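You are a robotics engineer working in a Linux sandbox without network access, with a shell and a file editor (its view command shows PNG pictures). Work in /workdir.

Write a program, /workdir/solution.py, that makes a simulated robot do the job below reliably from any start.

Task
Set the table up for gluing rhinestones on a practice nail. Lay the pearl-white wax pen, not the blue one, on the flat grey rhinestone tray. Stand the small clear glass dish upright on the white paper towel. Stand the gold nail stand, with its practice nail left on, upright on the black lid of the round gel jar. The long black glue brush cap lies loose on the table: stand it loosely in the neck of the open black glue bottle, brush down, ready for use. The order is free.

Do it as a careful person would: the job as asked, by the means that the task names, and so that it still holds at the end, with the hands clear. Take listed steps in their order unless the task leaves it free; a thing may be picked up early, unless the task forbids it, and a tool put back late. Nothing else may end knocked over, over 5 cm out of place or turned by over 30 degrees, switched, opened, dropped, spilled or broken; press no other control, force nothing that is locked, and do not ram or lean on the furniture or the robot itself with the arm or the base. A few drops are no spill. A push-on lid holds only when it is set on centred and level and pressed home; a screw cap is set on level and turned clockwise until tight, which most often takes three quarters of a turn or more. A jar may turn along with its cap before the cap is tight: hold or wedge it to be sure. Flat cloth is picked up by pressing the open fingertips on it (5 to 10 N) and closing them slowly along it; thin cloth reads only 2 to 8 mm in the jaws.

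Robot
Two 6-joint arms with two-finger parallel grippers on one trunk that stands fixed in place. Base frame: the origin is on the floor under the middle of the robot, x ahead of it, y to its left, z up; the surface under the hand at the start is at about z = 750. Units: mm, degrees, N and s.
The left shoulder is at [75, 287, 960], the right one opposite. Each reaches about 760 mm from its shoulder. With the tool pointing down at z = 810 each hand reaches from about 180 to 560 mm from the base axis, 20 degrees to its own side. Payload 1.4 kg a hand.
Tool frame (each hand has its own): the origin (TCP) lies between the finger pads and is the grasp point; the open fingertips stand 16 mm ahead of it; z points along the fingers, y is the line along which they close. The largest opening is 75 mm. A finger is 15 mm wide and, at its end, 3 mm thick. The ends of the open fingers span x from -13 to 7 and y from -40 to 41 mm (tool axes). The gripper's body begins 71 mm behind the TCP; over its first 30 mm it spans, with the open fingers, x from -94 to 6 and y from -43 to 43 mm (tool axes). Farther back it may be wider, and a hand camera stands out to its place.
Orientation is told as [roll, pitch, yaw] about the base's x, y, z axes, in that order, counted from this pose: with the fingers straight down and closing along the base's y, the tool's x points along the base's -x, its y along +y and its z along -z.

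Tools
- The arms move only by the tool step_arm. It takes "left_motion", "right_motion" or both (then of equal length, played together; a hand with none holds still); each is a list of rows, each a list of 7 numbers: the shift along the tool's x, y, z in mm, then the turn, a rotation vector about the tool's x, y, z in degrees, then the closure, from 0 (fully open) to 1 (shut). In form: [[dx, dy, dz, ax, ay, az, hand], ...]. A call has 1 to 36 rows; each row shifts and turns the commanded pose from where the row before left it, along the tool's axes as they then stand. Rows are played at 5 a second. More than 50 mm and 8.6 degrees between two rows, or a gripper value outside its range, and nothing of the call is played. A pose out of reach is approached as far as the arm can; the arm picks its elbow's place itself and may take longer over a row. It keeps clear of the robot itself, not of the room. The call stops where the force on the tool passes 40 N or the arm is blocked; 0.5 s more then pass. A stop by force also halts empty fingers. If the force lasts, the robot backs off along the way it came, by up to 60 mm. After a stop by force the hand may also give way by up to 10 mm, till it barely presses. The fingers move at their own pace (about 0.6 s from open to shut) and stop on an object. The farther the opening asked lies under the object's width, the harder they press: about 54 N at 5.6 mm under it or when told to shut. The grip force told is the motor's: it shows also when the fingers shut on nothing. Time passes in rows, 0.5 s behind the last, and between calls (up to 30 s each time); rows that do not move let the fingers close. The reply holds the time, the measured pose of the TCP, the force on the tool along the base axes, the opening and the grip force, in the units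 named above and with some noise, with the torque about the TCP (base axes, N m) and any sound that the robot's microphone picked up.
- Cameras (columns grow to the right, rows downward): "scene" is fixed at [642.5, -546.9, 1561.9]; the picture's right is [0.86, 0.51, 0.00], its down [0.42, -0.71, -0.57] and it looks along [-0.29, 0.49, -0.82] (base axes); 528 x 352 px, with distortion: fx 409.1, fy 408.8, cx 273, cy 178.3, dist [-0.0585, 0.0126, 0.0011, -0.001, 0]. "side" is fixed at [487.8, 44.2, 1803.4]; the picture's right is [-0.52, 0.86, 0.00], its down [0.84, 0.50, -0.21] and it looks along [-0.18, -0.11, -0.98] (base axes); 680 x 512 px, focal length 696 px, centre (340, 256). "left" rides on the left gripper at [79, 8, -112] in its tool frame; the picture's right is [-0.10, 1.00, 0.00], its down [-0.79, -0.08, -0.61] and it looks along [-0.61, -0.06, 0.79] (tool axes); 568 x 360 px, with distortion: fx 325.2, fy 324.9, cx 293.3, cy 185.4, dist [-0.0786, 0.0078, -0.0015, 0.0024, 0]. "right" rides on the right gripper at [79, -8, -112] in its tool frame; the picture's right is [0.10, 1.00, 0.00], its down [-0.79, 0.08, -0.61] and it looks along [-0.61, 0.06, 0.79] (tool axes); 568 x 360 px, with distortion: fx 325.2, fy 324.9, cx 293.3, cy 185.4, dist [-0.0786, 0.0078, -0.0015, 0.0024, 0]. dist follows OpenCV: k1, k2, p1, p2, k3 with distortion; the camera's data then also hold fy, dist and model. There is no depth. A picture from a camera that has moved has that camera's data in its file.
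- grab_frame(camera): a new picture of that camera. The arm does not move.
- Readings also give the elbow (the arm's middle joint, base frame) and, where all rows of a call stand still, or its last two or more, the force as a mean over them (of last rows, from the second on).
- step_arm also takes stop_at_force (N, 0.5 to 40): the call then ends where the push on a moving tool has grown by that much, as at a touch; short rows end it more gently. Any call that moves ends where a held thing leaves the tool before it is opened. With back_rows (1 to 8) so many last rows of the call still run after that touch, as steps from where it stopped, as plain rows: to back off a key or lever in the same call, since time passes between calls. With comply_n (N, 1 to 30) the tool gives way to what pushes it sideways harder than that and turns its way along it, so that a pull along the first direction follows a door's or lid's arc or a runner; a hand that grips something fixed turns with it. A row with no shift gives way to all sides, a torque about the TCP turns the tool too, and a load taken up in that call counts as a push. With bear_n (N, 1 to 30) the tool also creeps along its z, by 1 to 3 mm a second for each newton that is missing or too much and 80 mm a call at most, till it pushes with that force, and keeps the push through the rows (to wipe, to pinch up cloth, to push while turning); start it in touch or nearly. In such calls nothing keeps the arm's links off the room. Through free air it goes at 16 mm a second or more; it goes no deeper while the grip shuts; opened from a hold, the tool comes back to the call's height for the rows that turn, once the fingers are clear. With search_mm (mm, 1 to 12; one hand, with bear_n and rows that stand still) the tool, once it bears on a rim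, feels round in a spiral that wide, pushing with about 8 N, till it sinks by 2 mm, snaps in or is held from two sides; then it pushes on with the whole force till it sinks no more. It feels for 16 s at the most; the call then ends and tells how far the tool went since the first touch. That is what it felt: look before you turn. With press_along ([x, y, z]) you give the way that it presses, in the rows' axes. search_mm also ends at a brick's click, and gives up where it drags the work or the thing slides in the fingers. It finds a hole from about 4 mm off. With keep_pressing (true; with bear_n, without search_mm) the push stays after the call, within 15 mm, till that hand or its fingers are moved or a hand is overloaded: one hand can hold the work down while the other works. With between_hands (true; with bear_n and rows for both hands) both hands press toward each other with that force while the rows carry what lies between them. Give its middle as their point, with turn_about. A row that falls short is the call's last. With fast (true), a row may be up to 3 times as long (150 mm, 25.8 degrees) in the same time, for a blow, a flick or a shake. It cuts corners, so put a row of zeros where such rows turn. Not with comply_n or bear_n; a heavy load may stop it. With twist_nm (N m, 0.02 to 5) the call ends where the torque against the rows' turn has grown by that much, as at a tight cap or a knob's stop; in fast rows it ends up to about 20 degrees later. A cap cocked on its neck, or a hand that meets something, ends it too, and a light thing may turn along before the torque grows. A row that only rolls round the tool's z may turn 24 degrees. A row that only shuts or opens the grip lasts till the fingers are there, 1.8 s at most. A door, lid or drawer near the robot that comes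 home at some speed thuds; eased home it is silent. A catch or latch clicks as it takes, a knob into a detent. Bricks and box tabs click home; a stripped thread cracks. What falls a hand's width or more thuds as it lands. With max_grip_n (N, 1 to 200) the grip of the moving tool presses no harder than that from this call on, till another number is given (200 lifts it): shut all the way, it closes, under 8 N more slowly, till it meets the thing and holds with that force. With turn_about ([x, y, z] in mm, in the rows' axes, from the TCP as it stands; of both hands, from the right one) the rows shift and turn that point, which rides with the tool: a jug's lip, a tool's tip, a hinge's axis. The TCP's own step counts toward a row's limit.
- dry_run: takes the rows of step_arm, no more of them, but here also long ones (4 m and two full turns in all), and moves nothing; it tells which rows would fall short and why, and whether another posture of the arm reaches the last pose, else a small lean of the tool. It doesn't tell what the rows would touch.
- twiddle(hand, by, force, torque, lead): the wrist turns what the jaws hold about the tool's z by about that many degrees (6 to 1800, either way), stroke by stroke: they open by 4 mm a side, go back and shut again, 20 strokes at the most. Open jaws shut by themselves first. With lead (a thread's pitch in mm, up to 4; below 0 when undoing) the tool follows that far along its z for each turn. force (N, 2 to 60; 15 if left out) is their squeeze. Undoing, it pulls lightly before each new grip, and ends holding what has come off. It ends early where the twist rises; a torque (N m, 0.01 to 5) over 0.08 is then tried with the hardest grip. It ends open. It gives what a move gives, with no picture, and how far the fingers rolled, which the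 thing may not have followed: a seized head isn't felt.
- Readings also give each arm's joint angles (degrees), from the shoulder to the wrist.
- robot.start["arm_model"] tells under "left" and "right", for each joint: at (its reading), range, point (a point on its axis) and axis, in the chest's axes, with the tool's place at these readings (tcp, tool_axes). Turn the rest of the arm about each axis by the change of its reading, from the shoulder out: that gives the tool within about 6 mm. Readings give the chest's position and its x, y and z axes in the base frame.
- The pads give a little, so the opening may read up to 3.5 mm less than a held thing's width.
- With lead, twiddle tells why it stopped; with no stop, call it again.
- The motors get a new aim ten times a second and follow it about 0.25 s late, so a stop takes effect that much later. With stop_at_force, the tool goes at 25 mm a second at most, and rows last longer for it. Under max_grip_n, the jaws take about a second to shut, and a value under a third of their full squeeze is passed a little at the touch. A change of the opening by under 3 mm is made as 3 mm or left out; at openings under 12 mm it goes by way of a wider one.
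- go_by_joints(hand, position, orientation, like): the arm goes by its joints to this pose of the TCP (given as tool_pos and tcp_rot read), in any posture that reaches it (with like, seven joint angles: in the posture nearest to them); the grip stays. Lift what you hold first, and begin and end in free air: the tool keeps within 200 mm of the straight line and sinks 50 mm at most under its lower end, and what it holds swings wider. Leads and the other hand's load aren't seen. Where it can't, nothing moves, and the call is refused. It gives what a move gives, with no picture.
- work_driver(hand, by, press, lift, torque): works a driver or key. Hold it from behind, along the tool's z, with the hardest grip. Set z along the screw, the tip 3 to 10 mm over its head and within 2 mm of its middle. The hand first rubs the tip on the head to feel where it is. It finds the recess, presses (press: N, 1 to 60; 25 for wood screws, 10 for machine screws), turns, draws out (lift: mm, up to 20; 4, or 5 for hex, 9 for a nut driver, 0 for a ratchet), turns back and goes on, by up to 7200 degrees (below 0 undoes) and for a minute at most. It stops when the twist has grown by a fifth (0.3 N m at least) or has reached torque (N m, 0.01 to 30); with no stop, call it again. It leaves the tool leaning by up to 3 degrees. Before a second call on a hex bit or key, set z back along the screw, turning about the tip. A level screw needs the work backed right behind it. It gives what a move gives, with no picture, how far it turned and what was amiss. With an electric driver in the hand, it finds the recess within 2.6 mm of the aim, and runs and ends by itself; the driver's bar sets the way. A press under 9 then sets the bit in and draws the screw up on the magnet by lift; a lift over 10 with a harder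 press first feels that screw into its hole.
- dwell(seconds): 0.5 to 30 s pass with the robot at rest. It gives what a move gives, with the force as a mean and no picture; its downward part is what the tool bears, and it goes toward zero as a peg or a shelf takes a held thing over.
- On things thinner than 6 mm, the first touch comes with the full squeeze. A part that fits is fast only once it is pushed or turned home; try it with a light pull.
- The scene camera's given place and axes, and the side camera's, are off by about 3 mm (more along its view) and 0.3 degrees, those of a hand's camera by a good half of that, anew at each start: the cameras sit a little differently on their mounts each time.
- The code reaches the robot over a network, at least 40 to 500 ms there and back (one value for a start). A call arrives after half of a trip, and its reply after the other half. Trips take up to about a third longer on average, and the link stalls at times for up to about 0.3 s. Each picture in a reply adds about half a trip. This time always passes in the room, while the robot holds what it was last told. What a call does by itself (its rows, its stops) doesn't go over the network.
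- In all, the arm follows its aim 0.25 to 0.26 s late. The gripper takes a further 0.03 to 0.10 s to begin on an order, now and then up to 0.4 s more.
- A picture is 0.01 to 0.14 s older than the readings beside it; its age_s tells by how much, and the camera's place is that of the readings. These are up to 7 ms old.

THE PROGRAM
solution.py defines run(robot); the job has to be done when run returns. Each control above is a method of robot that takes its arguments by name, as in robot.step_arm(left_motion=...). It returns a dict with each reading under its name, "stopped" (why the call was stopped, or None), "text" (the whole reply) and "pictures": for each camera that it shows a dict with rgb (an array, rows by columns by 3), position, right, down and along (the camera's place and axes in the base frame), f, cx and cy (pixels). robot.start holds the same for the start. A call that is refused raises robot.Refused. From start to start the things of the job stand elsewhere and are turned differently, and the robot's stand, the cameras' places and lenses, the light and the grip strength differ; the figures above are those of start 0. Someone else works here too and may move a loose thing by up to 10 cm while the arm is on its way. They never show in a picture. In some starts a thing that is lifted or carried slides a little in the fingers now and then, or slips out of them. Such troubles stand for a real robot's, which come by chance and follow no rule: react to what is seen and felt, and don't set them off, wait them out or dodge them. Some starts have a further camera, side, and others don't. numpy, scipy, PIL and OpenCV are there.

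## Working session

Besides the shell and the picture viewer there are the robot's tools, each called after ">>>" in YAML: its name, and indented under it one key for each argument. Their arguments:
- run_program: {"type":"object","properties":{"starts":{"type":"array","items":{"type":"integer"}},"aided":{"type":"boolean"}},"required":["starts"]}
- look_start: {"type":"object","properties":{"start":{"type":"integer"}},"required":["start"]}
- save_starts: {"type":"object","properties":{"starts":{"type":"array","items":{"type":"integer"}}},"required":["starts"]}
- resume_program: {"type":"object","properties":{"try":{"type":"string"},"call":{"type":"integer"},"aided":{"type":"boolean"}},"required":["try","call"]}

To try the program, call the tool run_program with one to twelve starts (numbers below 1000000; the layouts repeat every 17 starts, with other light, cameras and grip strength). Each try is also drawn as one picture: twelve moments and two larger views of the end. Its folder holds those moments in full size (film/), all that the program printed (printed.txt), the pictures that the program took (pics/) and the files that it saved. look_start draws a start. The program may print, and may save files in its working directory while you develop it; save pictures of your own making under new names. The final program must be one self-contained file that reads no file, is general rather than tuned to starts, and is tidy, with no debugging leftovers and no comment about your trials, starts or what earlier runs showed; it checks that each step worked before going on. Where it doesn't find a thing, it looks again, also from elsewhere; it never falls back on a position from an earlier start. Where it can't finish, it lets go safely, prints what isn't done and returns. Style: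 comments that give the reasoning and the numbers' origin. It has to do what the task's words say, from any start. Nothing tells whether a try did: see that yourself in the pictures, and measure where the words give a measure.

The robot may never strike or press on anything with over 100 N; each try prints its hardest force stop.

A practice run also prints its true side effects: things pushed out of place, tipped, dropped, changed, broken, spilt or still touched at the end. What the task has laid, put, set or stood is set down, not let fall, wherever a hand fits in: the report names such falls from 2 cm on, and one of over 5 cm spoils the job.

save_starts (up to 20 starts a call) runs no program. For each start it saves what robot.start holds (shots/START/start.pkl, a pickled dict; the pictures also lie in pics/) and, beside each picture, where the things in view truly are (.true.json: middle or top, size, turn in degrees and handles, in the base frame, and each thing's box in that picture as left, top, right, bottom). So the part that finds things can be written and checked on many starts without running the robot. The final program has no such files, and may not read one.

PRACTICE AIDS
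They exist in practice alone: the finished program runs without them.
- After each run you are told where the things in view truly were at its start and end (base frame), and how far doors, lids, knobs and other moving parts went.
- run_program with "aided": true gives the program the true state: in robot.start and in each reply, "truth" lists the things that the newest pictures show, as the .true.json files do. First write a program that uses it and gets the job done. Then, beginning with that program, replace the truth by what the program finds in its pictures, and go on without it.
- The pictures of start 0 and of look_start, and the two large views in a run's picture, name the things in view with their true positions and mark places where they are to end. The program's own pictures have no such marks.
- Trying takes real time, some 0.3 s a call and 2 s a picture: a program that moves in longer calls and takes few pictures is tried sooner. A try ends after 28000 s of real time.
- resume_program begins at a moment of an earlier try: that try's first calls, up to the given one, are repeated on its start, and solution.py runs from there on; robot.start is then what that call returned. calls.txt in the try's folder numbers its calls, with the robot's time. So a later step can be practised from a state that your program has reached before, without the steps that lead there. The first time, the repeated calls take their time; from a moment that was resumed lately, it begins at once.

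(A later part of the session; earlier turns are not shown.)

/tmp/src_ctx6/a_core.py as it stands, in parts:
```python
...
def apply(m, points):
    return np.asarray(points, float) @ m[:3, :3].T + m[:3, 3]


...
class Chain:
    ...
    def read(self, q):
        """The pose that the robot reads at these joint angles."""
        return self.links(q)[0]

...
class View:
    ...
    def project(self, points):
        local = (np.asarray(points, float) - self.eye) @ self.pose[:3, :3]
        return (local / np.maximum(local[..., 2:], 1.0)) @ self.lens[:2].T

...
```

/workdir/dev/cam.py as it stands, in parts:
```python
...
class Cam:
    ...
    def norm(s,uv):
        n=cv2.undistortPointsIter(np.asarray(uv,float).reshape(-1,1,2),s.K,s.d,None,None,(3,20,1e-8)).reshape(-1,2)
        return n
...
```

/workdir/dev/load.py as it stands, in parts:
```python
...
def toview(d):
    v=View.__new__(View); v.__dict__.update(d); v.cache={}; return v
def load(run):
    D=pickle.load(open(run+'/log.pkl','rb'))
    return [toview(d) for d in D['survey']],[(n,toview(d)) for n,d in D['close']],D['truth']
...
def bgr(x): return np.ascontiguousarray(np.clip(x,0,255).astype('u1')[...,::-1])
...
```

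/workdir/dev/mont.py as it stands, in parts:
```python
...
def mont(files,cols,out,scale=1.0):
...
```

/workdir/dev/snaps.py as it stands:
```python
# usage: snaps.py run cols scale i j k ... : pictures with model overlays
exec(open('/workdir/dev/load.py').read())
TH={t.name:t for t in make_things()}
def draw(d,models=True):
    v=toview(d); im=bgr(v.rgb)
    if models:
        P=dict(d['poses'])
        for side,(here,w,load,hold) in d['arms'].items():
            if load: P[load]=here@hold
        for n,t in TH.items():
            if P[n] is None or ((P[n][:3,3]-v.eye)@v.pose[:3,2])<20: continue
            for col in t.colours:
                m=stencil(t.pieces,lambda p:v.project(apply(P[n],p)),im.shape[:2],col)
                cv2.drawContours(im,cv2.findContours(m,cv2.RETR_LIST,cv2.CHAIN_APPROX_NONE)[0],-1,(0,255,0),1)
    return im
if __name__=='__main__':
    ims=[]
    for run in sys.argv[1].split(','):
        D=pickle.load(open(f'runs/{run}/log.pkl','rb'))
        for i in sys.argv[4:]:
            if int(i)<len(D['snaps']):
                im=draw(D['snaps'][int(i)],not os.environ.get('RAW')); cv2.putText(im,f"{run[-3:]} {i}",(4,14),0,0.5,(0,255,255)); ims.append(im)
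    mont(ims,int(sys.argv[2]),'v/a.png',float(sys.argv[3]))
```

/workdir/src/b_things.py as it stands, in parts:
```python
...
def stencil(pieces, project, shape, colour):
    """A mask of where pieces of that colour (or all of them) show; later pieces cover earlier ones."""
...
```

```bash
cd /workdir && python dev/snaps.py 018_start61 3 0.9 100 101 102 && grep -n 'land' runs/018_start61/notes.txt | sed -n '/63[0-9]|/p'; python - <<'EOF'
import pickle,numpy as np
np.set_printoptions(precision=1,suppress=True,linewidth=190)
D=pickle.load(open('/workdir/runs/018_start61/log.pkl','rb'))
for i in range(630,642):
    n,kw,r=D['log'][i]
    print(i,n,{k:(len(v) if isinstance(v,list) else v) for k,v in kw.items()},r.get('right_tool_pos'),r.get('right_joint angles'),r.get('right_ft_force'))
for i in (100,102,103): print({n:D['snaps'][i]['truth'][n]['centre'] for n in ('glue brush cap','nail glue bottle','gel jar lid')}, D['snaps'][i]['poses']['bottle'][:3,3])
EOF
```

```text
240:[637|102]    land 26.43 [ -7.7  -6.3 -26.4  -1.2   2.7   0.3]
241:[638|102]    land 26.56 [ -5.1  -5.1 -26.6  -1.6   2.8  -0.2]
242:[639|102]    land 27.47 [  0.1  -2.4 -27.5  -1.5   1.9  -0.6]
243:[639|102] landed 27.47 [-0.1  2.4 27.5  1.5 -1.9  0.6]
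630 step_arm {'right_motion': 2} [405.8, -58.3, 831.7] [21.1, 58.9, 0.0, 60.3, 76.1, 66.1, 55.9] [0.3, 0.2, 2.3]
631 grab_frame {'camera': 'right'} None None None
632 step_arm {'right_motion': 7} [386.5, -44.0, 790.7] [23.7, 59.4, 0.0, 69.3, 65.6, 65.4, 58.5] [-0.6, -1.1, 1.6]
633 step_arm {'right_motion': 2} [386.5, -44.0, 790.7] [23.7, 59.4, 0.0, 69.3, 65.6, 65.4, 58.5] [0.5, 0.0, 1.8]
634 grab_frame {'camera': 'right'} None None None
635 step_arm {'right_motion': 6} [388.8, -36.8, 788.2] [24.3, 58.3, 0.0, 71.4, 62.0, 65.2, 60.7] [4.1, -1.7, 8.6]
636 step_arm {'right_motion': 6} [383.6, -27.8, 790.6] [25.6, 57.2, 0.0, 72.9, 60.3, 64.8, 61.2] [4.5, 0.7, 4.8]
637 step_arm {'right_motion': 6} [381.0, -29.0, 790.7] [25.6, 56.7, 0.0, 74.0, 59.7, 64.6, 60.6] [4.1, 1.0, 4.7]
638 step_arm {'right_motion': 6} [375.7, -31.9, 791.7] [25.5, 56.2, 0.0, 74.9, 60.3, 64.4, 60.0] [-3.6, -1.9, 6.3]
639 step_arm {'left_motion': 2} [375.5, -31.7, 791.7] [25.5, 56.3, 0.0, 74.9, 60.3, 64.4, 60.0] [-3.0, -0.8, 5.9]
640 step_arm {'left_motion': 2} [375.5, -31.7, 791.6] [25.5, 56.3, 0.0, 74.9, 60.3, 64.4, 60.0] [-2.6, -1.7, 6.3]
641 step_arm {'left_motion': 3} [375.5, -31.7, 791.6] [25.5, 56.3, 0.0, 74.9, 60.3, 64.4, 60.0] [-3.2, -0.9, 6.8]
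{'glue brush cap': [373.0, -26.0, 759.0], 'nail glue bottle': [477.0, -102.0, 778.0], 'gel jar lid': [496.0, -184.0, 789.0]} [509.  -19.6 750. ]
{'glue brush cap': [373.0, -26.0, 759.0], 'nail glue bottle': [477.0, -100.0, 778.0], 'gel jar lid': [496.0, -184.0, 789.0]} [509.  -19.6 750. ]
{'glue brush cap': [373.0, -26.0, 759.0], 'nail glue bottle': [477.0, -100.0, 778.0], 'gel jar lid': [496.0, -184.0, 789.0]} [509.  -19.6 750. ]
```

```bash
cd /workdir && cat > dev/t_jump.py <<'EOF'
import pickle,glob,numpy as np
for run in sorted(glob.glob('runs/0*_start*')):
    try: D=pickle.load(open(run+'/log.pkl','rb'))
    except Exception as e: continue
    if 'log' not in D or not D['start'].get('truth'): continue
    last={t['name']:t for t in D['start']['truth']}; out=[]
    for i,(n,kw,r) in enumerate(D['log']):
        if i>60: break
        for t in r.get('truth') or []:
            if t['name'] in last and 'centre' in t:
                d=np.linalg.norm(np.subtract(t['centre'],last[t['name']]['centre']))
                if d>6: out.append((i,t['name'],round(d)))
            last[t['name']]=t
    print(run[5:],out[:4],end='; ')
    del D
EOF
python dev/t_jump.py
```

```text
Traceback (most recent call last):
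  File "/workdir/dev/t_jump.py", line 7, in <module>
    for i,(n,kw,r) in enumerate(D['log']):
          ^^^^^^^^
ValueError: too many values to unpack (expected 3)
```

```bash
cd /workdir && sed -i "s/for i,(n,kw,r) in enumerate(D\['log'\]):/for i,e in enumerate(D['log']):\n        r=next((x for x in e[::-1] if isinstance(x,dict)),{})/" dev/t_jump.py && python dev/t_jump.py
```

```text
Traceback (most recent call last):
  File "/workdir/dev/t_jump.py", line 8, in <module>
    r=next((x for x in e[::-1] if isinstance(x,dict)),{})
                       ~^^^^^^
KeyError: slice(None, None, -1)
```

```bash
cd /workdir && sed -i "s/r=next((x for x in e\[::-1\] if isinstance(x,dict)),{})/r=e if isinstance(e,dict) else next((x for x in e[::-1] if isinstance(x,dict)),{})/" dev/t_jump.py && python dev/t_jump.py
```

```text
003_start6 [(58, 'cotton swab', 540)]; 004_start1 [(49, 'cotton swab', 540), (53, 'cotton swab', 540)]; 004_start11 [(57, 'cotton swab', 540), (57, 'cotton swab', 22), (57, 'cotton swab', 18), (59, 'cotton swab', 554)]; 004_start6 [(49, 'cotton swab', 540), (49, 'cotton swab', 22), (49, 'cotton swab', 18), (51, 'cotton swab', 37)]; 006_start0 [(12, 'cotton swab', 540), (12, 'cotton swab', 540), (13, 'cotton swab', 540), (13, 'cotton swab', 540)]; 006_start11 [(12, 'cotton swab', 540), (12, 'cotton swab', 22), (13, 'cotton swab', 22), (22, 'cotton swab', 540)]; 007_start18 [(14, 'cotton swab', 540), (14, 'cotton swab', 22), (14, 'cotton swab', 18), (15, 'cotton swab', 37)]; 007_start19 [(13, 'cotton swab', 540), (14, 'cotton swab', 22), (14, 'cotton swab', 18), (15, 'cotton swab', 37)]; 007_start20 [(13, 'cotton swab', 540), (14, 'cotton swab', 22), (14, 'cotton swab', 18), (15, 'cotton swab', 37)]; 007_start21 [(12, 'cotton swab', 540), (12, 'cotton swab',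 22), (12, 'cotton swab', 18), (13, 'cotton swab', 37)]; 007_start22 [(14, 'cotton swab', 540), (18, 'cotton swab', 22), (19, 'cotton swab', 22), (19, 'cotton swab', 22)]; 007_start23 [(13, 'cotton swab', 540), (13, 'cotton swab', 540), (13, 'cotton swab', 553), (14, 'cotton swab', 22)]; 007_start24 [(12, 'cotton swab', 540), (13, 'cotton swab', 540), (14, 'cotton swab', 540), (14, 'cotton swab', 22)]; 007_start25 [(12, 'cotton swab', 540), (12, 'cotton swab', 22), (13, 'cotton swab', 22), (13, 'cotton swab', 22)]; 007_start26 [(14, 'cotton swab', 540), (14, 'cotton swab', 37), (14, 'cotton swab', 18), (15, 'cotton swab', 22)]; 008_start17 [(12, 'cotton swab', 540), (12, 'cotton swab', 22), (12, 'cotton swab', 18), (13, 'cotton swab', 37)]; 008_start27 [(0, 'cotton swab', 540), (0, 'cotton swab', 540), (1, 'cotton swab', 540), (1, 'cotton swab', 540)]; 008_start28 [(12, 'cotton swab', 540), (12, 'cotton swab', 22), (13, 'cotton swab', 22), (13, 'cotton swab', 22)]; 008_start29 [(13, 'cotton swab', 540), (14, 'cotton swab', 22), (14, 'cotton swab', 18), (15, 'cotton swab', 37)]; 008_start30 [(14, 'cotton swab', 540), (14, 'cotton swab', 22), (14, 'cotton swab', 18), (15, 'cotton swab', 37)]; 008_start31 [(13, 'cotton swab', 540), (14, 'cotton swab', 22), (14, 'cotton swab', 18), (15, 'cotton swab', 37)]; 008_start32 [(14, 'cotton swab', 540), (18, 'cotton swab', 22), (19, 'cotton swab', 22), (19, 'cotton swab', 22)]; 008_start33 [(13, 'cotton swab', 540), (14, 'cotton swab', 22), (14, 'cotton swab', 18), (15, 'cotton swab', 37)]; 009_start18 []; 009_start19 []; 010_start17 [(12, 'cotton swab', 540), (12, 'cotton swab', 22), (12, 'cotton swab', 553), (13, 'cotton swab', 540)]; 010_start18 [(14, 'cotton swab', 540), (14, 'cotton swab', 22), (14, 'cotton swab', 18), (15, 'cotton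 swab', 37)]; 010_start22 [(14, 'cotton swab', 540), (18, 'cotton swab', 22), (19, 'cotton swab', 22), (19, 'cotton swab', 22)]; 010_start28 [(12, 'cotton swab', 540), (12, 'cotton swab', 22), (13, 'cotton swab', 22), (24, 'cotton swab', 540)]; 011_start17 [(12, 'cotton swab', 540), (12, 'cotton swab', 22), (12, 'cotton swab', 18), (13, 'cotton swab', 37)]; 011_start18 [(14, 'cotton swab', 540), (14, 'cotton swab', 22), (14, 'cotton swab', 18), (15, 'cotton swab', 37)]; 011_start22 [(14, 'cotton swab', 540), (18, 'cotton swab', 22), (19, 'cotton swab', 22), (19, 'cotton swab', 22)]; 011_start28 [(12, 'cotton swab', 540), (12, 'cotton swab', 22), (13, 'cotton swab', 22), (13, 'cotton swab', 22)]; 012_start19 [(13, 'cotton swab', 540), (14, 'cotton swab', 22), (14, 'cotton swab', 18), (15, 'cotton swab', 37)]; 012_start20 [(12, 'cotton swab', 540), (13, 'cotton swab', 540), (13, 'cotton swab', 553), (14, 'cotton swab', 22)]; 012_start21 [(12, 'cotton swab', 540), (12, 'cotton swab', 22), (12, 'cotton swab', 18), (13, 'cotton swab', 37)]; 012_start32 [(14, 'cotton swab', 540), (18, 'cotton swab', 22), (19, 'cotton swab', 22), (19, 'cotton swab', 22)]; 013_start19 []; 013_start20 []; 014_start19 [(13, 'cotton swab', 540), (13, 'cotton swab', 540), (14, 'cotton swab', 540), (14, 'cotton swab', 22)]; 014_start21 [(12, 'cotton swab', 540), (12, 'cotton swab', 22), (12, 'cotton swab', 18), (13, 'cotton swab', 37)]; 014_start22 [(14, 'cotton swab', 540), (18, 'cotton swab', 22), (19, 'cotton swab', 22), (19, 'cotton swab', 22)]; 014_start28 [(12, 'cotton swab', 540), (12, 'cotton swab', 22), (13, 'cotton swab', 22), (13, 'cotton swab', 22)]; 016_start34 [(12, 'cotton swab', 540), (12, 'cotton swab', 22), (13, 'cotton swab', 22), (13, 'cotton swab', 22)]; 016_start35 [(14, 'cotton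 swab', 540), (14, 'cotton swab', 22), (14, 'cotton swab', 18), (15, 'cotton swab', 37)]; 016_start36 [(12, 'cotton swab', 540), (13, 'cotton swab', 540), (14, 'cotton swab', 540), (14, 'cotton swab', 22)]; 016_start37 [(12, 'cotton swab', 540), (13, 'cotton swab', 540), (13, 'cotton swab', 540), (14, 'cotton swab', 22)]; 016_start38 [(12, 'cotton swab', 540), (12, 'cotton swab', 22), (12, 'cotton swab', 18), (13, 'cotton swab', 37)]; 016_start39 [(14, 'cotton swab', 540), (18, 'cotton swab', 22), (19, 'cotton swab', 22), (19, 'cotton swab', 22)]; 017_start40 [(15, 'cotton swab', 540), (16, 'cotton swab', 22), (16, 'cotton swab', 18), (17, 'cotton swab', 37)]; 017_start41 [(15, 'cotton swab', 540), (16, 'cotton swab', 22), (16, 'cotton swab', 18), (17, 'cotton swab', 37)]; 017_start42 [(14, 'cotton swab', 540), (14, 'cotton swab', 22), (14, 'cotton swab', 18), (15, 'cotton swab', 37)]; 017_start43 [(1, 'cotton swab', 540), (2, 'cotton swab', 540), (3, 'cotton swab', 540), (15, 'cotton swab', 540)]; 017_start44 [(14, 'cotton swab', 540), (15, 'cotton swab', 540), (15, 'cotton swab', 553), (16, 'cotton swab', 22)]; 017_start45 [(14, 'cotton swab', 540), (26, 'cotton swab', 540)]; 017_start46 [(14, 'cotton swab', 540), (15, 'cotton swab', 540), (15, 'cotton swab', 553), (16, 'cotton swab', 22)]; 017_start47 [(1, 'cotton swab', 540), (2, 'cotton swab', 540), (2, 'cotton swab', 540), (5, 'cotton swab', 540)]; 017_start48 [(15, 'cotton swab', 540), (16, 'cotton swab', 22), (16, 'cotton swab', 18), (17, 'cotton swab', 37)]; 017_start49 [(16, 'cotton swab', 540), (20, 'cotton swab', 22), (21, 'cotton swab', 22), (21, 'cotton swab', 22)]; 017_start50 [(15, 'cotton swab', 540), (16, 'cotton swab', 22), (16, 'cotton swab', 18), (17, 'cotton swab', 37)]; 017_start55 [(14, 'cotton swab',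 540), (14, 'cotton swab', 22), (14, 'cotton swab', 18), (15, 'cotton swab', 37)]; 018_start56 [(16, 'cotton swab', 540), (20, 'cotton swab', 22), (21, 'cotton swab', 22), (21, 'cotton swab', 22)]; 018_start57 [(15, 'cotton swab', 540), (15, 'cotton swab', 540), (15, 'cotton swab', 553), (16, 'cotton swab', 22)]; 018_start58 [(14, 'cotton swab', 540), (15, 'cotton swab', 540), (15, 'cotton swab', 553), (16, 'cotton swab', 22)]; 018_start59 [(14, 'cotton swab', 540), (14, 'cotton swab', 22), (14, 'cotton swab', 553), (15, 'cotton swab', 540)]; 018_start60 [(16, 'cotton swab', 540), (16, 'cotton swab', 37), (16, 'cotton swab', 18), (17, 'cotton swab', 22)]; 018_start61 [(15, 'cotton swab', 540), (15, 'cotton swab', 540), (16, 'cotton swab', 540), (16, 'cotton swab', 22)]; 018_start62 [(14, 'cotton swab', 540), (14, 'cotton swab', 22), (15, 'cotton swab', 22), (26, 'cotton swab', 540)]; 
```

```bash
cd /workdir && sed -i "s/if d>6: out/if d>6 and t['name']!='cotton swab': out/; s/    print(run\[5:\],out\[:4\],end='; ')/    if out: print(run[5:],out[:2])/" dev/t_jump.py && python dev/t_jump.py | cut -c1-150 | head -20
```

```text
(no output)
```

```bash
cd /workdir && cat runs/018_start62/printed.txt; grep -i 'pen\|tray' runs/018_start62/notes.txt | cut -c1-130 | head -34; grep -A14 'INJECT drop cap' runs/018_start62/notes.txt | cut -c1-130
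```

```text
seed 62 {'pen': 'slip', 'dish': 'thing', 'stand': 'support', 'cap': 'slip'} neck
Setback: the pen has slipped out of the fingers.
Setback: the pen is nowhere to be seen.
Setback: the dish is no longer where it was.
Setback: the jar is no longer where it was.
Setback: the cap doesn't show between the fingers as it should.
Setback: the cap is nowhere to be seen.
Setback: the cap is nowhere to be seen.
Setback: the cap is nowhere to be seen.
Setback: the cap is nowhere to be seen.
Setback: the cap is nowhere to be seen.
Setback: the cap is nowhere to be seen.
Setback: the cap is nowhere to be seen.
Not done: the cap is not in place on the bottle.
real 2731 cpu 308 calls 1192
[46|0]   candidate tray [ 449.9  145.3] 0.72
[46|0]   candidate tray [ 720.5  284.7] 0.19
[46|0]   candidate tray [ 491.7  244.3] 0.18
[46|0]   candidate pen [384.3  -9.2] 0.59
[46|0]   candidate pen [ 608.9  143.7] 0.22
[46|0]   candidate pen [ 566.0   66.8] 0.16
[46|0] stock ['pen', 'dish', 'stand', 'cap'] {'pen': [384.0, -9.0, 755.0], 'tray': [450.0, 145.0, 750.0], 'dish': [473.0, 234.0, 7
[46|0] plan pen 0.85 left [ 8.1 -0.0  0.0] [105.3  -0.0 180.0]
[53|1] confirm pen [ 0.6 -0.4  0.0  0.0  0.0 -0.2] 0.75
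[56|2] confirm pen [-0.5 -0.5  0.0  0.0  0.0  0.0] 0.72
[68|3] confirm pen [-1.2 -0.2  0.0  0.0  0.0 -0.1] 0.65
[73|3] INJECT drop pen [ 418.6   70.8  796.3]
[146|21] confirm tray [ 0.0  0.2  0.0  0.0  0.0  0.2] 0.75
[146|21] in place pen [-1.0 -0.9  0.0  0.0  0.0 -0.8] 0.01
[146|21] confirm pen [-0.9 -2.0  0.0  0.0  0.0 -1.1] 0.03
[146|21]   candidate pen [ 562.5  166.6] 0.13
[146|21]   candidate pen [ 518.0   86.0] 0.23
[146|21]   candidate pen [ 379.4  202.5] 0.31
[146|21] stock ['pen', 'dish', 'stand', 'cap'] {'tray': [450.0, 145.0, 750.0], 'dish': [473.0, 234.0, 750.0], 'towel': [567.0, 115
[212|39] confirm tray [ 0.3  0.1  0.0  0.0  0.0 -0.1] 0.71
[212|39]   candidate pen [372.7 -51.7] 0.55
[212|39]   candidate pen [ 564.0  166.5] 0.07
[212|39]   candidate pen [ 567.1   64.4] 0.16
[212|39] stock ['pen', 'dish', 'stand', 'cap'] {'pen': [373.0, -52.0, 755.0], 'tray': [450.0, 146.0, 750.0], 'dish': [473.0, 234.0
[292|58] confirm tray [-0.3  0.0  0.0  0.0  0.0 -0.3] 0.72
[292|58] confirm pen [ 0.7 -0.6  0.0  0.0  0.0  0.2] 0.54
[292|58] stock ['pen', 'dish', 'stand', 'cap'] {'pen': [373.0, -52.0, 755.0], 'tray': [450.0, 146.0, 750.0], 'dish': [473.0, 234.0
[462|85] confirm tray [ 0.6  0.0  0.0  0.0  0.0  0.2] 0.75
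[462|85] confirm pen [ 0.5 -0.4  0.0  0.0  0.0 -0.3] 0.62
[462|85] stock ['pen', 'stand', 'cap'] {'pen': [374.0, -53.0, 755.0], 'tray': [450.0, 146.0, 750.0], 'dish': [568.0, 114.0, 752.0]
[735|138] confirm tray [-0.5 -0.1  0.0  0.0  0.0  0.1] 0.74
[735|138] confirm pen [-3.2 -6.8  0.0  0.0  0.0  1.5] 0.46
[735|138] stock ['pen', 'cap'] {'pen': [371.0, -59.0, 755.0], 'tray': [450.0, 145.0, 750.0], 'dish': [568.0, 114.0, 751.0], 'towel
[801|156] confirm tray [ 0.4  0.3  0.0  0.0  0.0  0.3] 0.71
[643|120] INJECT drop cap [ 511.9 -134.1  824.2]
[646|120] hold [ 1.0  0.6 -4.7  0.0  0.0  0.0] 0.03
[659|120]    land 25.33 [ -2.7   1.4 -25.3   0.3   0.9   0.0]
[660|120]    land 22.16 [ -0.8   0.9 -22.2   0.3   0.6  -0.1]
[661|120]    land 19.96 [ -0.9   0.2 -20.0   0.3   0.5  -0.1]
[662|120]    land 17.76 [ -0.9   0.5 -17.8   0.3   0.5  -0.1]
[663|120]    land 15.16 [ -1.5   0.6 -15.2   0.4   0.7   0.0]
[664|120]    land 13.66 [ -1.2   1.2 -13.7   0.5   0.8   0.1]
[665|120]    land 10.34 [  0.3  -0.1 -10.3   0.2   0.4   0.0]
[666|120]    land 8.71 [ 0.7 -0.3 -8.7  0.4  0.1  0.0]
[667|120]    land 8.62 [ 0.6  0.7 -8.6  0.5  0.0  0.0]
[668|120]    land 8.17 [ 0.5  0.7 -8.2  0.7 -0.1 -0.1]
[669|120]    land 7.60 [ 0.3  0.3 -7.6  0.8 -0.2 -0.2]
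[735|138] confirm bottle [-0.0 -0.7  0.0  0.0  0.0  0.0] 0.00
[735|138]   candidate bottle [ 432.6 -268.7] 0.34
```

```bash
cd /workdir && cat runs/018_start56/printed.txt; grep -i 'stand\|jar\|set down\|INJECT' runs/018_start56/notes.txt | grep -v 'stock\|candidate' | cut -c1-110 | head -40; python - <<'EOF'
import pickle,numpy as np
D=pickle.load(open('/workdir/runs/018_start56/log.pkl','rb'))
last={t['name']:t for t in D['start']['truth']}
for i,(n,kw,r) in enumerate(D['log']):
    for t in r.get('truth') or []:
        if t['name'] in last and 'centre' in t and any(k in t['name'] for k in ('cradle','handpiece','jar lid')):
            d=np.linalg.norm(np.subtract(t['centre'],last[t['name']]['centre']))
            if d>1.5: print(i,t['name'],last[t['name']]['centre'],t['centre'])
        last[t['name']]=t
EOF
```

```text
seed 56 {'pen': 'slip', 'dish': 'thing', 'stand': 'support', 'cap': 'slip'} lying
Setback: the pen has slipped out of the fingers.
Setback: the dish is no longer where it was.
Setback: the jar is no longer where it was.
Setback: the cap has slipped out of the fingers.
Done: the pen, the dish, the stand and the cap are seen in their places.
real 1914 cpu 216 calls 866
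[73|3] INJECT drop pen [ 447.4  182.8  788.6]
[147|21] confirm jar [ 0.0 -0.4  0.0  0.0  0.0  0.0] 0.66
[147|21] confirm stand [ 0.4 -0.9  0.0  0.0  0.0  0.0] 0.67
[188|25] set down -0.53 [ 0.8 -0.5 -0.5  0.0 -0.2  0.0]
[200|26] INJECT belief dish [ 447.9  314.5  750.0] [ 488.5  309.6  750.0]
[278|45] confirm jar [ 0.2  0.4  0.0  0.0  0.0  0.0] 0.59
[278|45] confirm stand [-0.1  0.3  0.0  0.0  0.0  0.0] 0.67
[322|49] set down -2.64 [ 0.2 -0.4 -2.6 -0.0  0.1  0.0]
[335|50] INJECT belief jar [ 542.5 -134.3  750.0] [533.7 -46.6 750.0]
[335|50] plan stand 2.01 right [  0.0  24.0   0.0] [-159.1   -0.0  180.0]
[342|51] confirm stand [-0.9  0.1  0.0  0.0  0.0  0.0] 0.77
[345|52] confirm stand [-0.5  0.0  0.0  0.0  0.0  0.0] 0.89
[357|53] confirm stand [-0.5 -0.2  0.0  0.0  0.0  0.0] 0.88
[365|54] confirm jar [ 16.3   5.8   0.0   0.0   0.0   0.0] 0.00
[453|72] confirm jar [ 10.0   0.1   0.0   0.0   0.0   0.0] 0.00
[453|72] confirm stand [ 6.3  0.9  0.0  0.0  0.0  0.0] 0.66
[453|72] plan stand 2.69 right [-0.2 24.0 -0.0] [165.0  -0.0 180.0]
[460|73] confirm stand [-0.6  0.5  0.0  0.0  0.0  0.0] 0.77
[463|74] confirm stand [-0.5  0.2  0.0  0.0  0.0  0.0] 0.89
[475|75] confirm stand [-0.3  0.0  0.0  0.0  0.0  0.0] 0.88
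[483|76] confirm jar [ 1.5  0.8  0.0  0.0  0.0  0.0] 0.69
[497|76] set down -1.19 [ 1.0  0.6 -1.2  0.0 -0.3 -0.1]
[504|77] in place stand [ 5.3  1.0  0.0  0.0  0.0  0.0] 0.41
[534|80] INJECT drop cap [ 442.6   28.5  775.8]
[607|98] confirm jar [-1.1 -0.2  0.0  0.0  0.0  0.0] 0.47
[607|98] in place stand [ 7.7  0.7  0.0  0.0  0.0  0.0] 0.50
[651|102] set down -0.95 [ 0.1 -0.2 -1.0 -0.3  0.0 -0.1]
[866|173] confirm jar [-0.8 -1.3  0.0  0.0  0.0  0.0] 0.48
[866|173] in place stand [ 7.6  0.9  0.0  0.0  0.0  0.0] 0.48
170 nail drill handpiece [365.0, 297.0, 766.0] [361.0, 297.0, 766.0]
170 handpiece cradle [365.0, 300.0, 761.0] [362.0, 300.0, 761.0]
361 gel jar lid [546.0, -134.0, 789.0] [558.0, -115.0, 789.0]
```

```bash
cd /workdir && for r in runs/01[78]_start*; do echo -n "${r: -2} "; grep -A22 'plan stand' $r/notes.txt | grep -v ' land ' | head -0; python - $r <<'EOF'
import sys,re
L=open(sys.argv[1]+'/notes.txt').read().split('\n'); out=[]
for i,l in enumerate(L):
    if 'plan stand' in l:
        seg=[]
        for m in L[i+1:]:
            if ' plan ' in m or 'stock' in m: break
            seg.append(m)
        g=lambda k:next((re.sub(r' +',' ',m.split(k)[1])[:n] for m in seg if k in m for n in [20]),None)
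        if g('set down'): print(re.sub(r' +',' ',l.split('plan stand')[1])[5:32],'| w',g('width'),'| down',g('set down'),'| in',g('in place stand'))
EOF
done
```

```text
40  right [ 0.0 16.0 0.0] [180 | w  30.40 | down  -0.62 [-0.0 0.2 -0. | in  [ 0.9 -0.1 0.0 0.0 
41  right [ 0.0 16.0 0.0] [165 | w  30.60 | down  -0.59 [ 0.1 0.7 -0. | in  [ 0.3 -0.0 0.0 0.0 
42  right [-15.0 16.0 -0.0] [1 | w  30.40 | down  -0.77 [-0.3 -0.5 -0 | in  [ 0.1 -0.2 0.0 0.0 
43  right [ 0.0 16.0 0.0] [165 | w  30.40 | down  19.62 [ 3.0 0.5 19. | in  [ 3.6 0.2 0.0 0.0 0
44  right [ 0.0 16.0 0.0] [165 | w  30.40 | down  -0.34 [ 0.4 0.4 -0. | in  [ 1.0 0.2 0.0 0.0 0
45  right [-15.0 16.0 -0.0] [1 | w  30.50 | down  -1.10 [ 0.5 0.1 -1. | in  [ 0.6 -0.4 0.0 0.0 
46  right [ 0.0 16.0 0.0] [165 | w  30.50 | down  -0.36 [ 0.2 -0.1 -0 | in  [ 1.1 1.5 0.0 0.0 0
47  right [ 0.0 16.0 0.0] [165 | w  30.40 | down  -0.59 [ 0.4 0.1 -0. | in  [ 0.8 0.9 0.0 0.0 0
48  right [ 0.0 16.0 0.0] [165 | w  30.40 | down  -0.24 [ 0.7 0.6 -0. | in  [ 1.1 2.1 0.0 0.0 0
49  right [ 0.0 16.0 0.0] [180 | w  30.40 | down  4.94 [ 0.3 -0.1 4.9 | in  [ 0.9 -1.5 0.0 0.0 
50  right [ 0.0 16.0 0.0] [165 | w  30.40 | down  -0.54 [-0.7 -0.2 -0 | in  [-0.7 -0.6 0.0 0.0 
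55  right [ 0.0 16.0 0.0] [165 | w  30.40 | down  -0.80 [ 0.1 -0.1 -0 | in  [-0.3 -1.1 0.0 0.0 
56  right [-0.2 24.0 -0.0] [16 | w  27.70 | down  -1.19 [ 1.0 0.6 -1. | in  [ 5.3 1.0 0.0 0.0 0
57  right [ 15.0 24.0 0.0] [15 | w  30.40 | down  -0.61 [ 0.3 -0.0 -0 | in  [ 1.1 2.6 0.0 0.0 0
58  right [ 0.0 16.0 0.0] [165 | w  30.40 | down  -0.64 [ 0.2 -0.0 -0 | in  [ 0.8 0.8 0.0 0.0 0
59  right [ 0.1 16.0 -0.0] [13 | w  30.40 | down  -0.57 [-0.5 -0.2 -0 | in  [-0.5 0.4 0.0 0.0 0
60  right [ 0.0 16.0 0.0] [165 | w  30.40 | down  -0.51 [-0.3 -0.1 -0 | in  [ 0.2 -0.1 0.0 0.0 
61  right [ 0.0 16.0 0.0] [165 | w  30.40 | down  -0.03 [-0.8 0.0 -0. | in  [-0.3 -1.8 0.0 0.0 
62  right [ 0.0 16.0 0.0] [165 | w  30.20 | down  -1.06 [-0.1 0.1 -1. | in  [ 1.2 -2.2 0.0 0.0 
```

```bash
cd /workdir && grep -A16 '453|72\] plan stand' runs/018_start56/notes.txt | cut -c1-100; cat > dev/crop.py <<'EOF'
# crop.py run thing size_mm i j ... : zoomed crops round a thing, raw and with overlay
exec(open('/workdir/dev/snaps.py').read().split("if __name__")[0])
ims=[]
for run in sys.argv[1].split(','):
    D=pickle.load(open(f'runs/{run}/log.pkl','rb'))
    for i in sys.argv[4:]:
        d=D['snaps'][int(i)]; v=toview(d); p=d['poses'][sys.argv[2]]
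        for side,(here,w,load,hold) in d['arms'].items():
            if load==sys.argv[2]: p=here@hold
        c=v.project(p[:3,3]); s=np.linalg.norm(v.eye-p[:3,3])/v.lens[0,0]*380/float(sys.argv[3]); lo=c-190/s
        im=bgr(cv2.warpAffine(v.rgb,np.array([[s,0,-lo[0]*s],[0,s,-lo[1]*s]]),(380,380),flags=cv2.INTER_CUBIC)); t=TH[sys.argv[2]]
        for col in t.colours:
            m=stencil(t.pieces,lambda q:(v.project(apply(p,q))-lo)*s,im.shape[:2],col)
            cv2.drawContours(im,cv2.findContours(m,cv2.RETR_LIST,cv2.CHAIN_APPROX_NONE)[0],-1,(0,255,0),1)
        cv2.putText(im,f"{run[-2:]} {i}",(4,14),0,0.5,(0,255,255)); ims.append(im)
mont(ims,4,'v/a.png')
EOF
python dev/crop.py 018_start56 stand 90 52 53 74 75 76
```

```text
[453|72] plan stand 2.69 right [-0.2 24.0 -0.0] [165.0  -0.0 180.0]
[460|73] confirm stand [-0.6  0.5  0.0  0.0  0.0  0.0] 0.77
[463|74] confirm stand [-0.5  0.2  0.0  0.0  0.0  0.0] 0.89
[465|74]    land 4.94 [-0.3 -0.3 -4.9 -0.1 -0.3  0.0]
[466|74]    land 2.84 [-1.0 -0.7 -2.8 -0.1 -0.2 -0.0]
[467|74]    land 0.14 [-1.0 -0.4 -0.1 -0.0 -0.1  0.0]
[468|74]    land -1.75 [-1.3 -0.0  1.8 -0.1 -0.1  0.0]
[469|74]    land -1.96 [-1.3  0.3  2.0 -0.0 -0.0  0.1]
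[470|74]    land -2.16 [-1.3 -0.3  2.2 -0.0 -0.0  0.0]
[471|74]    land -2.26 [-1.3 -0.1  2.3 -0.0 -0.0  0.0]
[471|74] landed -2.26 [ 1.3  0.1 -2.3  0.0  0.0 -0.0]
[475|75] confirm stand [-0.3  0.0  0.0  0.0  0.0  0.0] 0.88
[478|75] width 27.70
[483|76] confirm jar [ 1.5  0.8  0.0  0.0  0.0  0.0] 0.69
[484|76]    land 22.00 [  1.2   0.8 -22.0  -0.0  -0.2   0.2]
[485|76]    land 17.92 [  1.7   0.4 -17.9   0.0  -0.5   0.1]
[486|76]    land 15.39 [ -1.0  -0.6 -15.4  -0.0   0.1   0.1]
```

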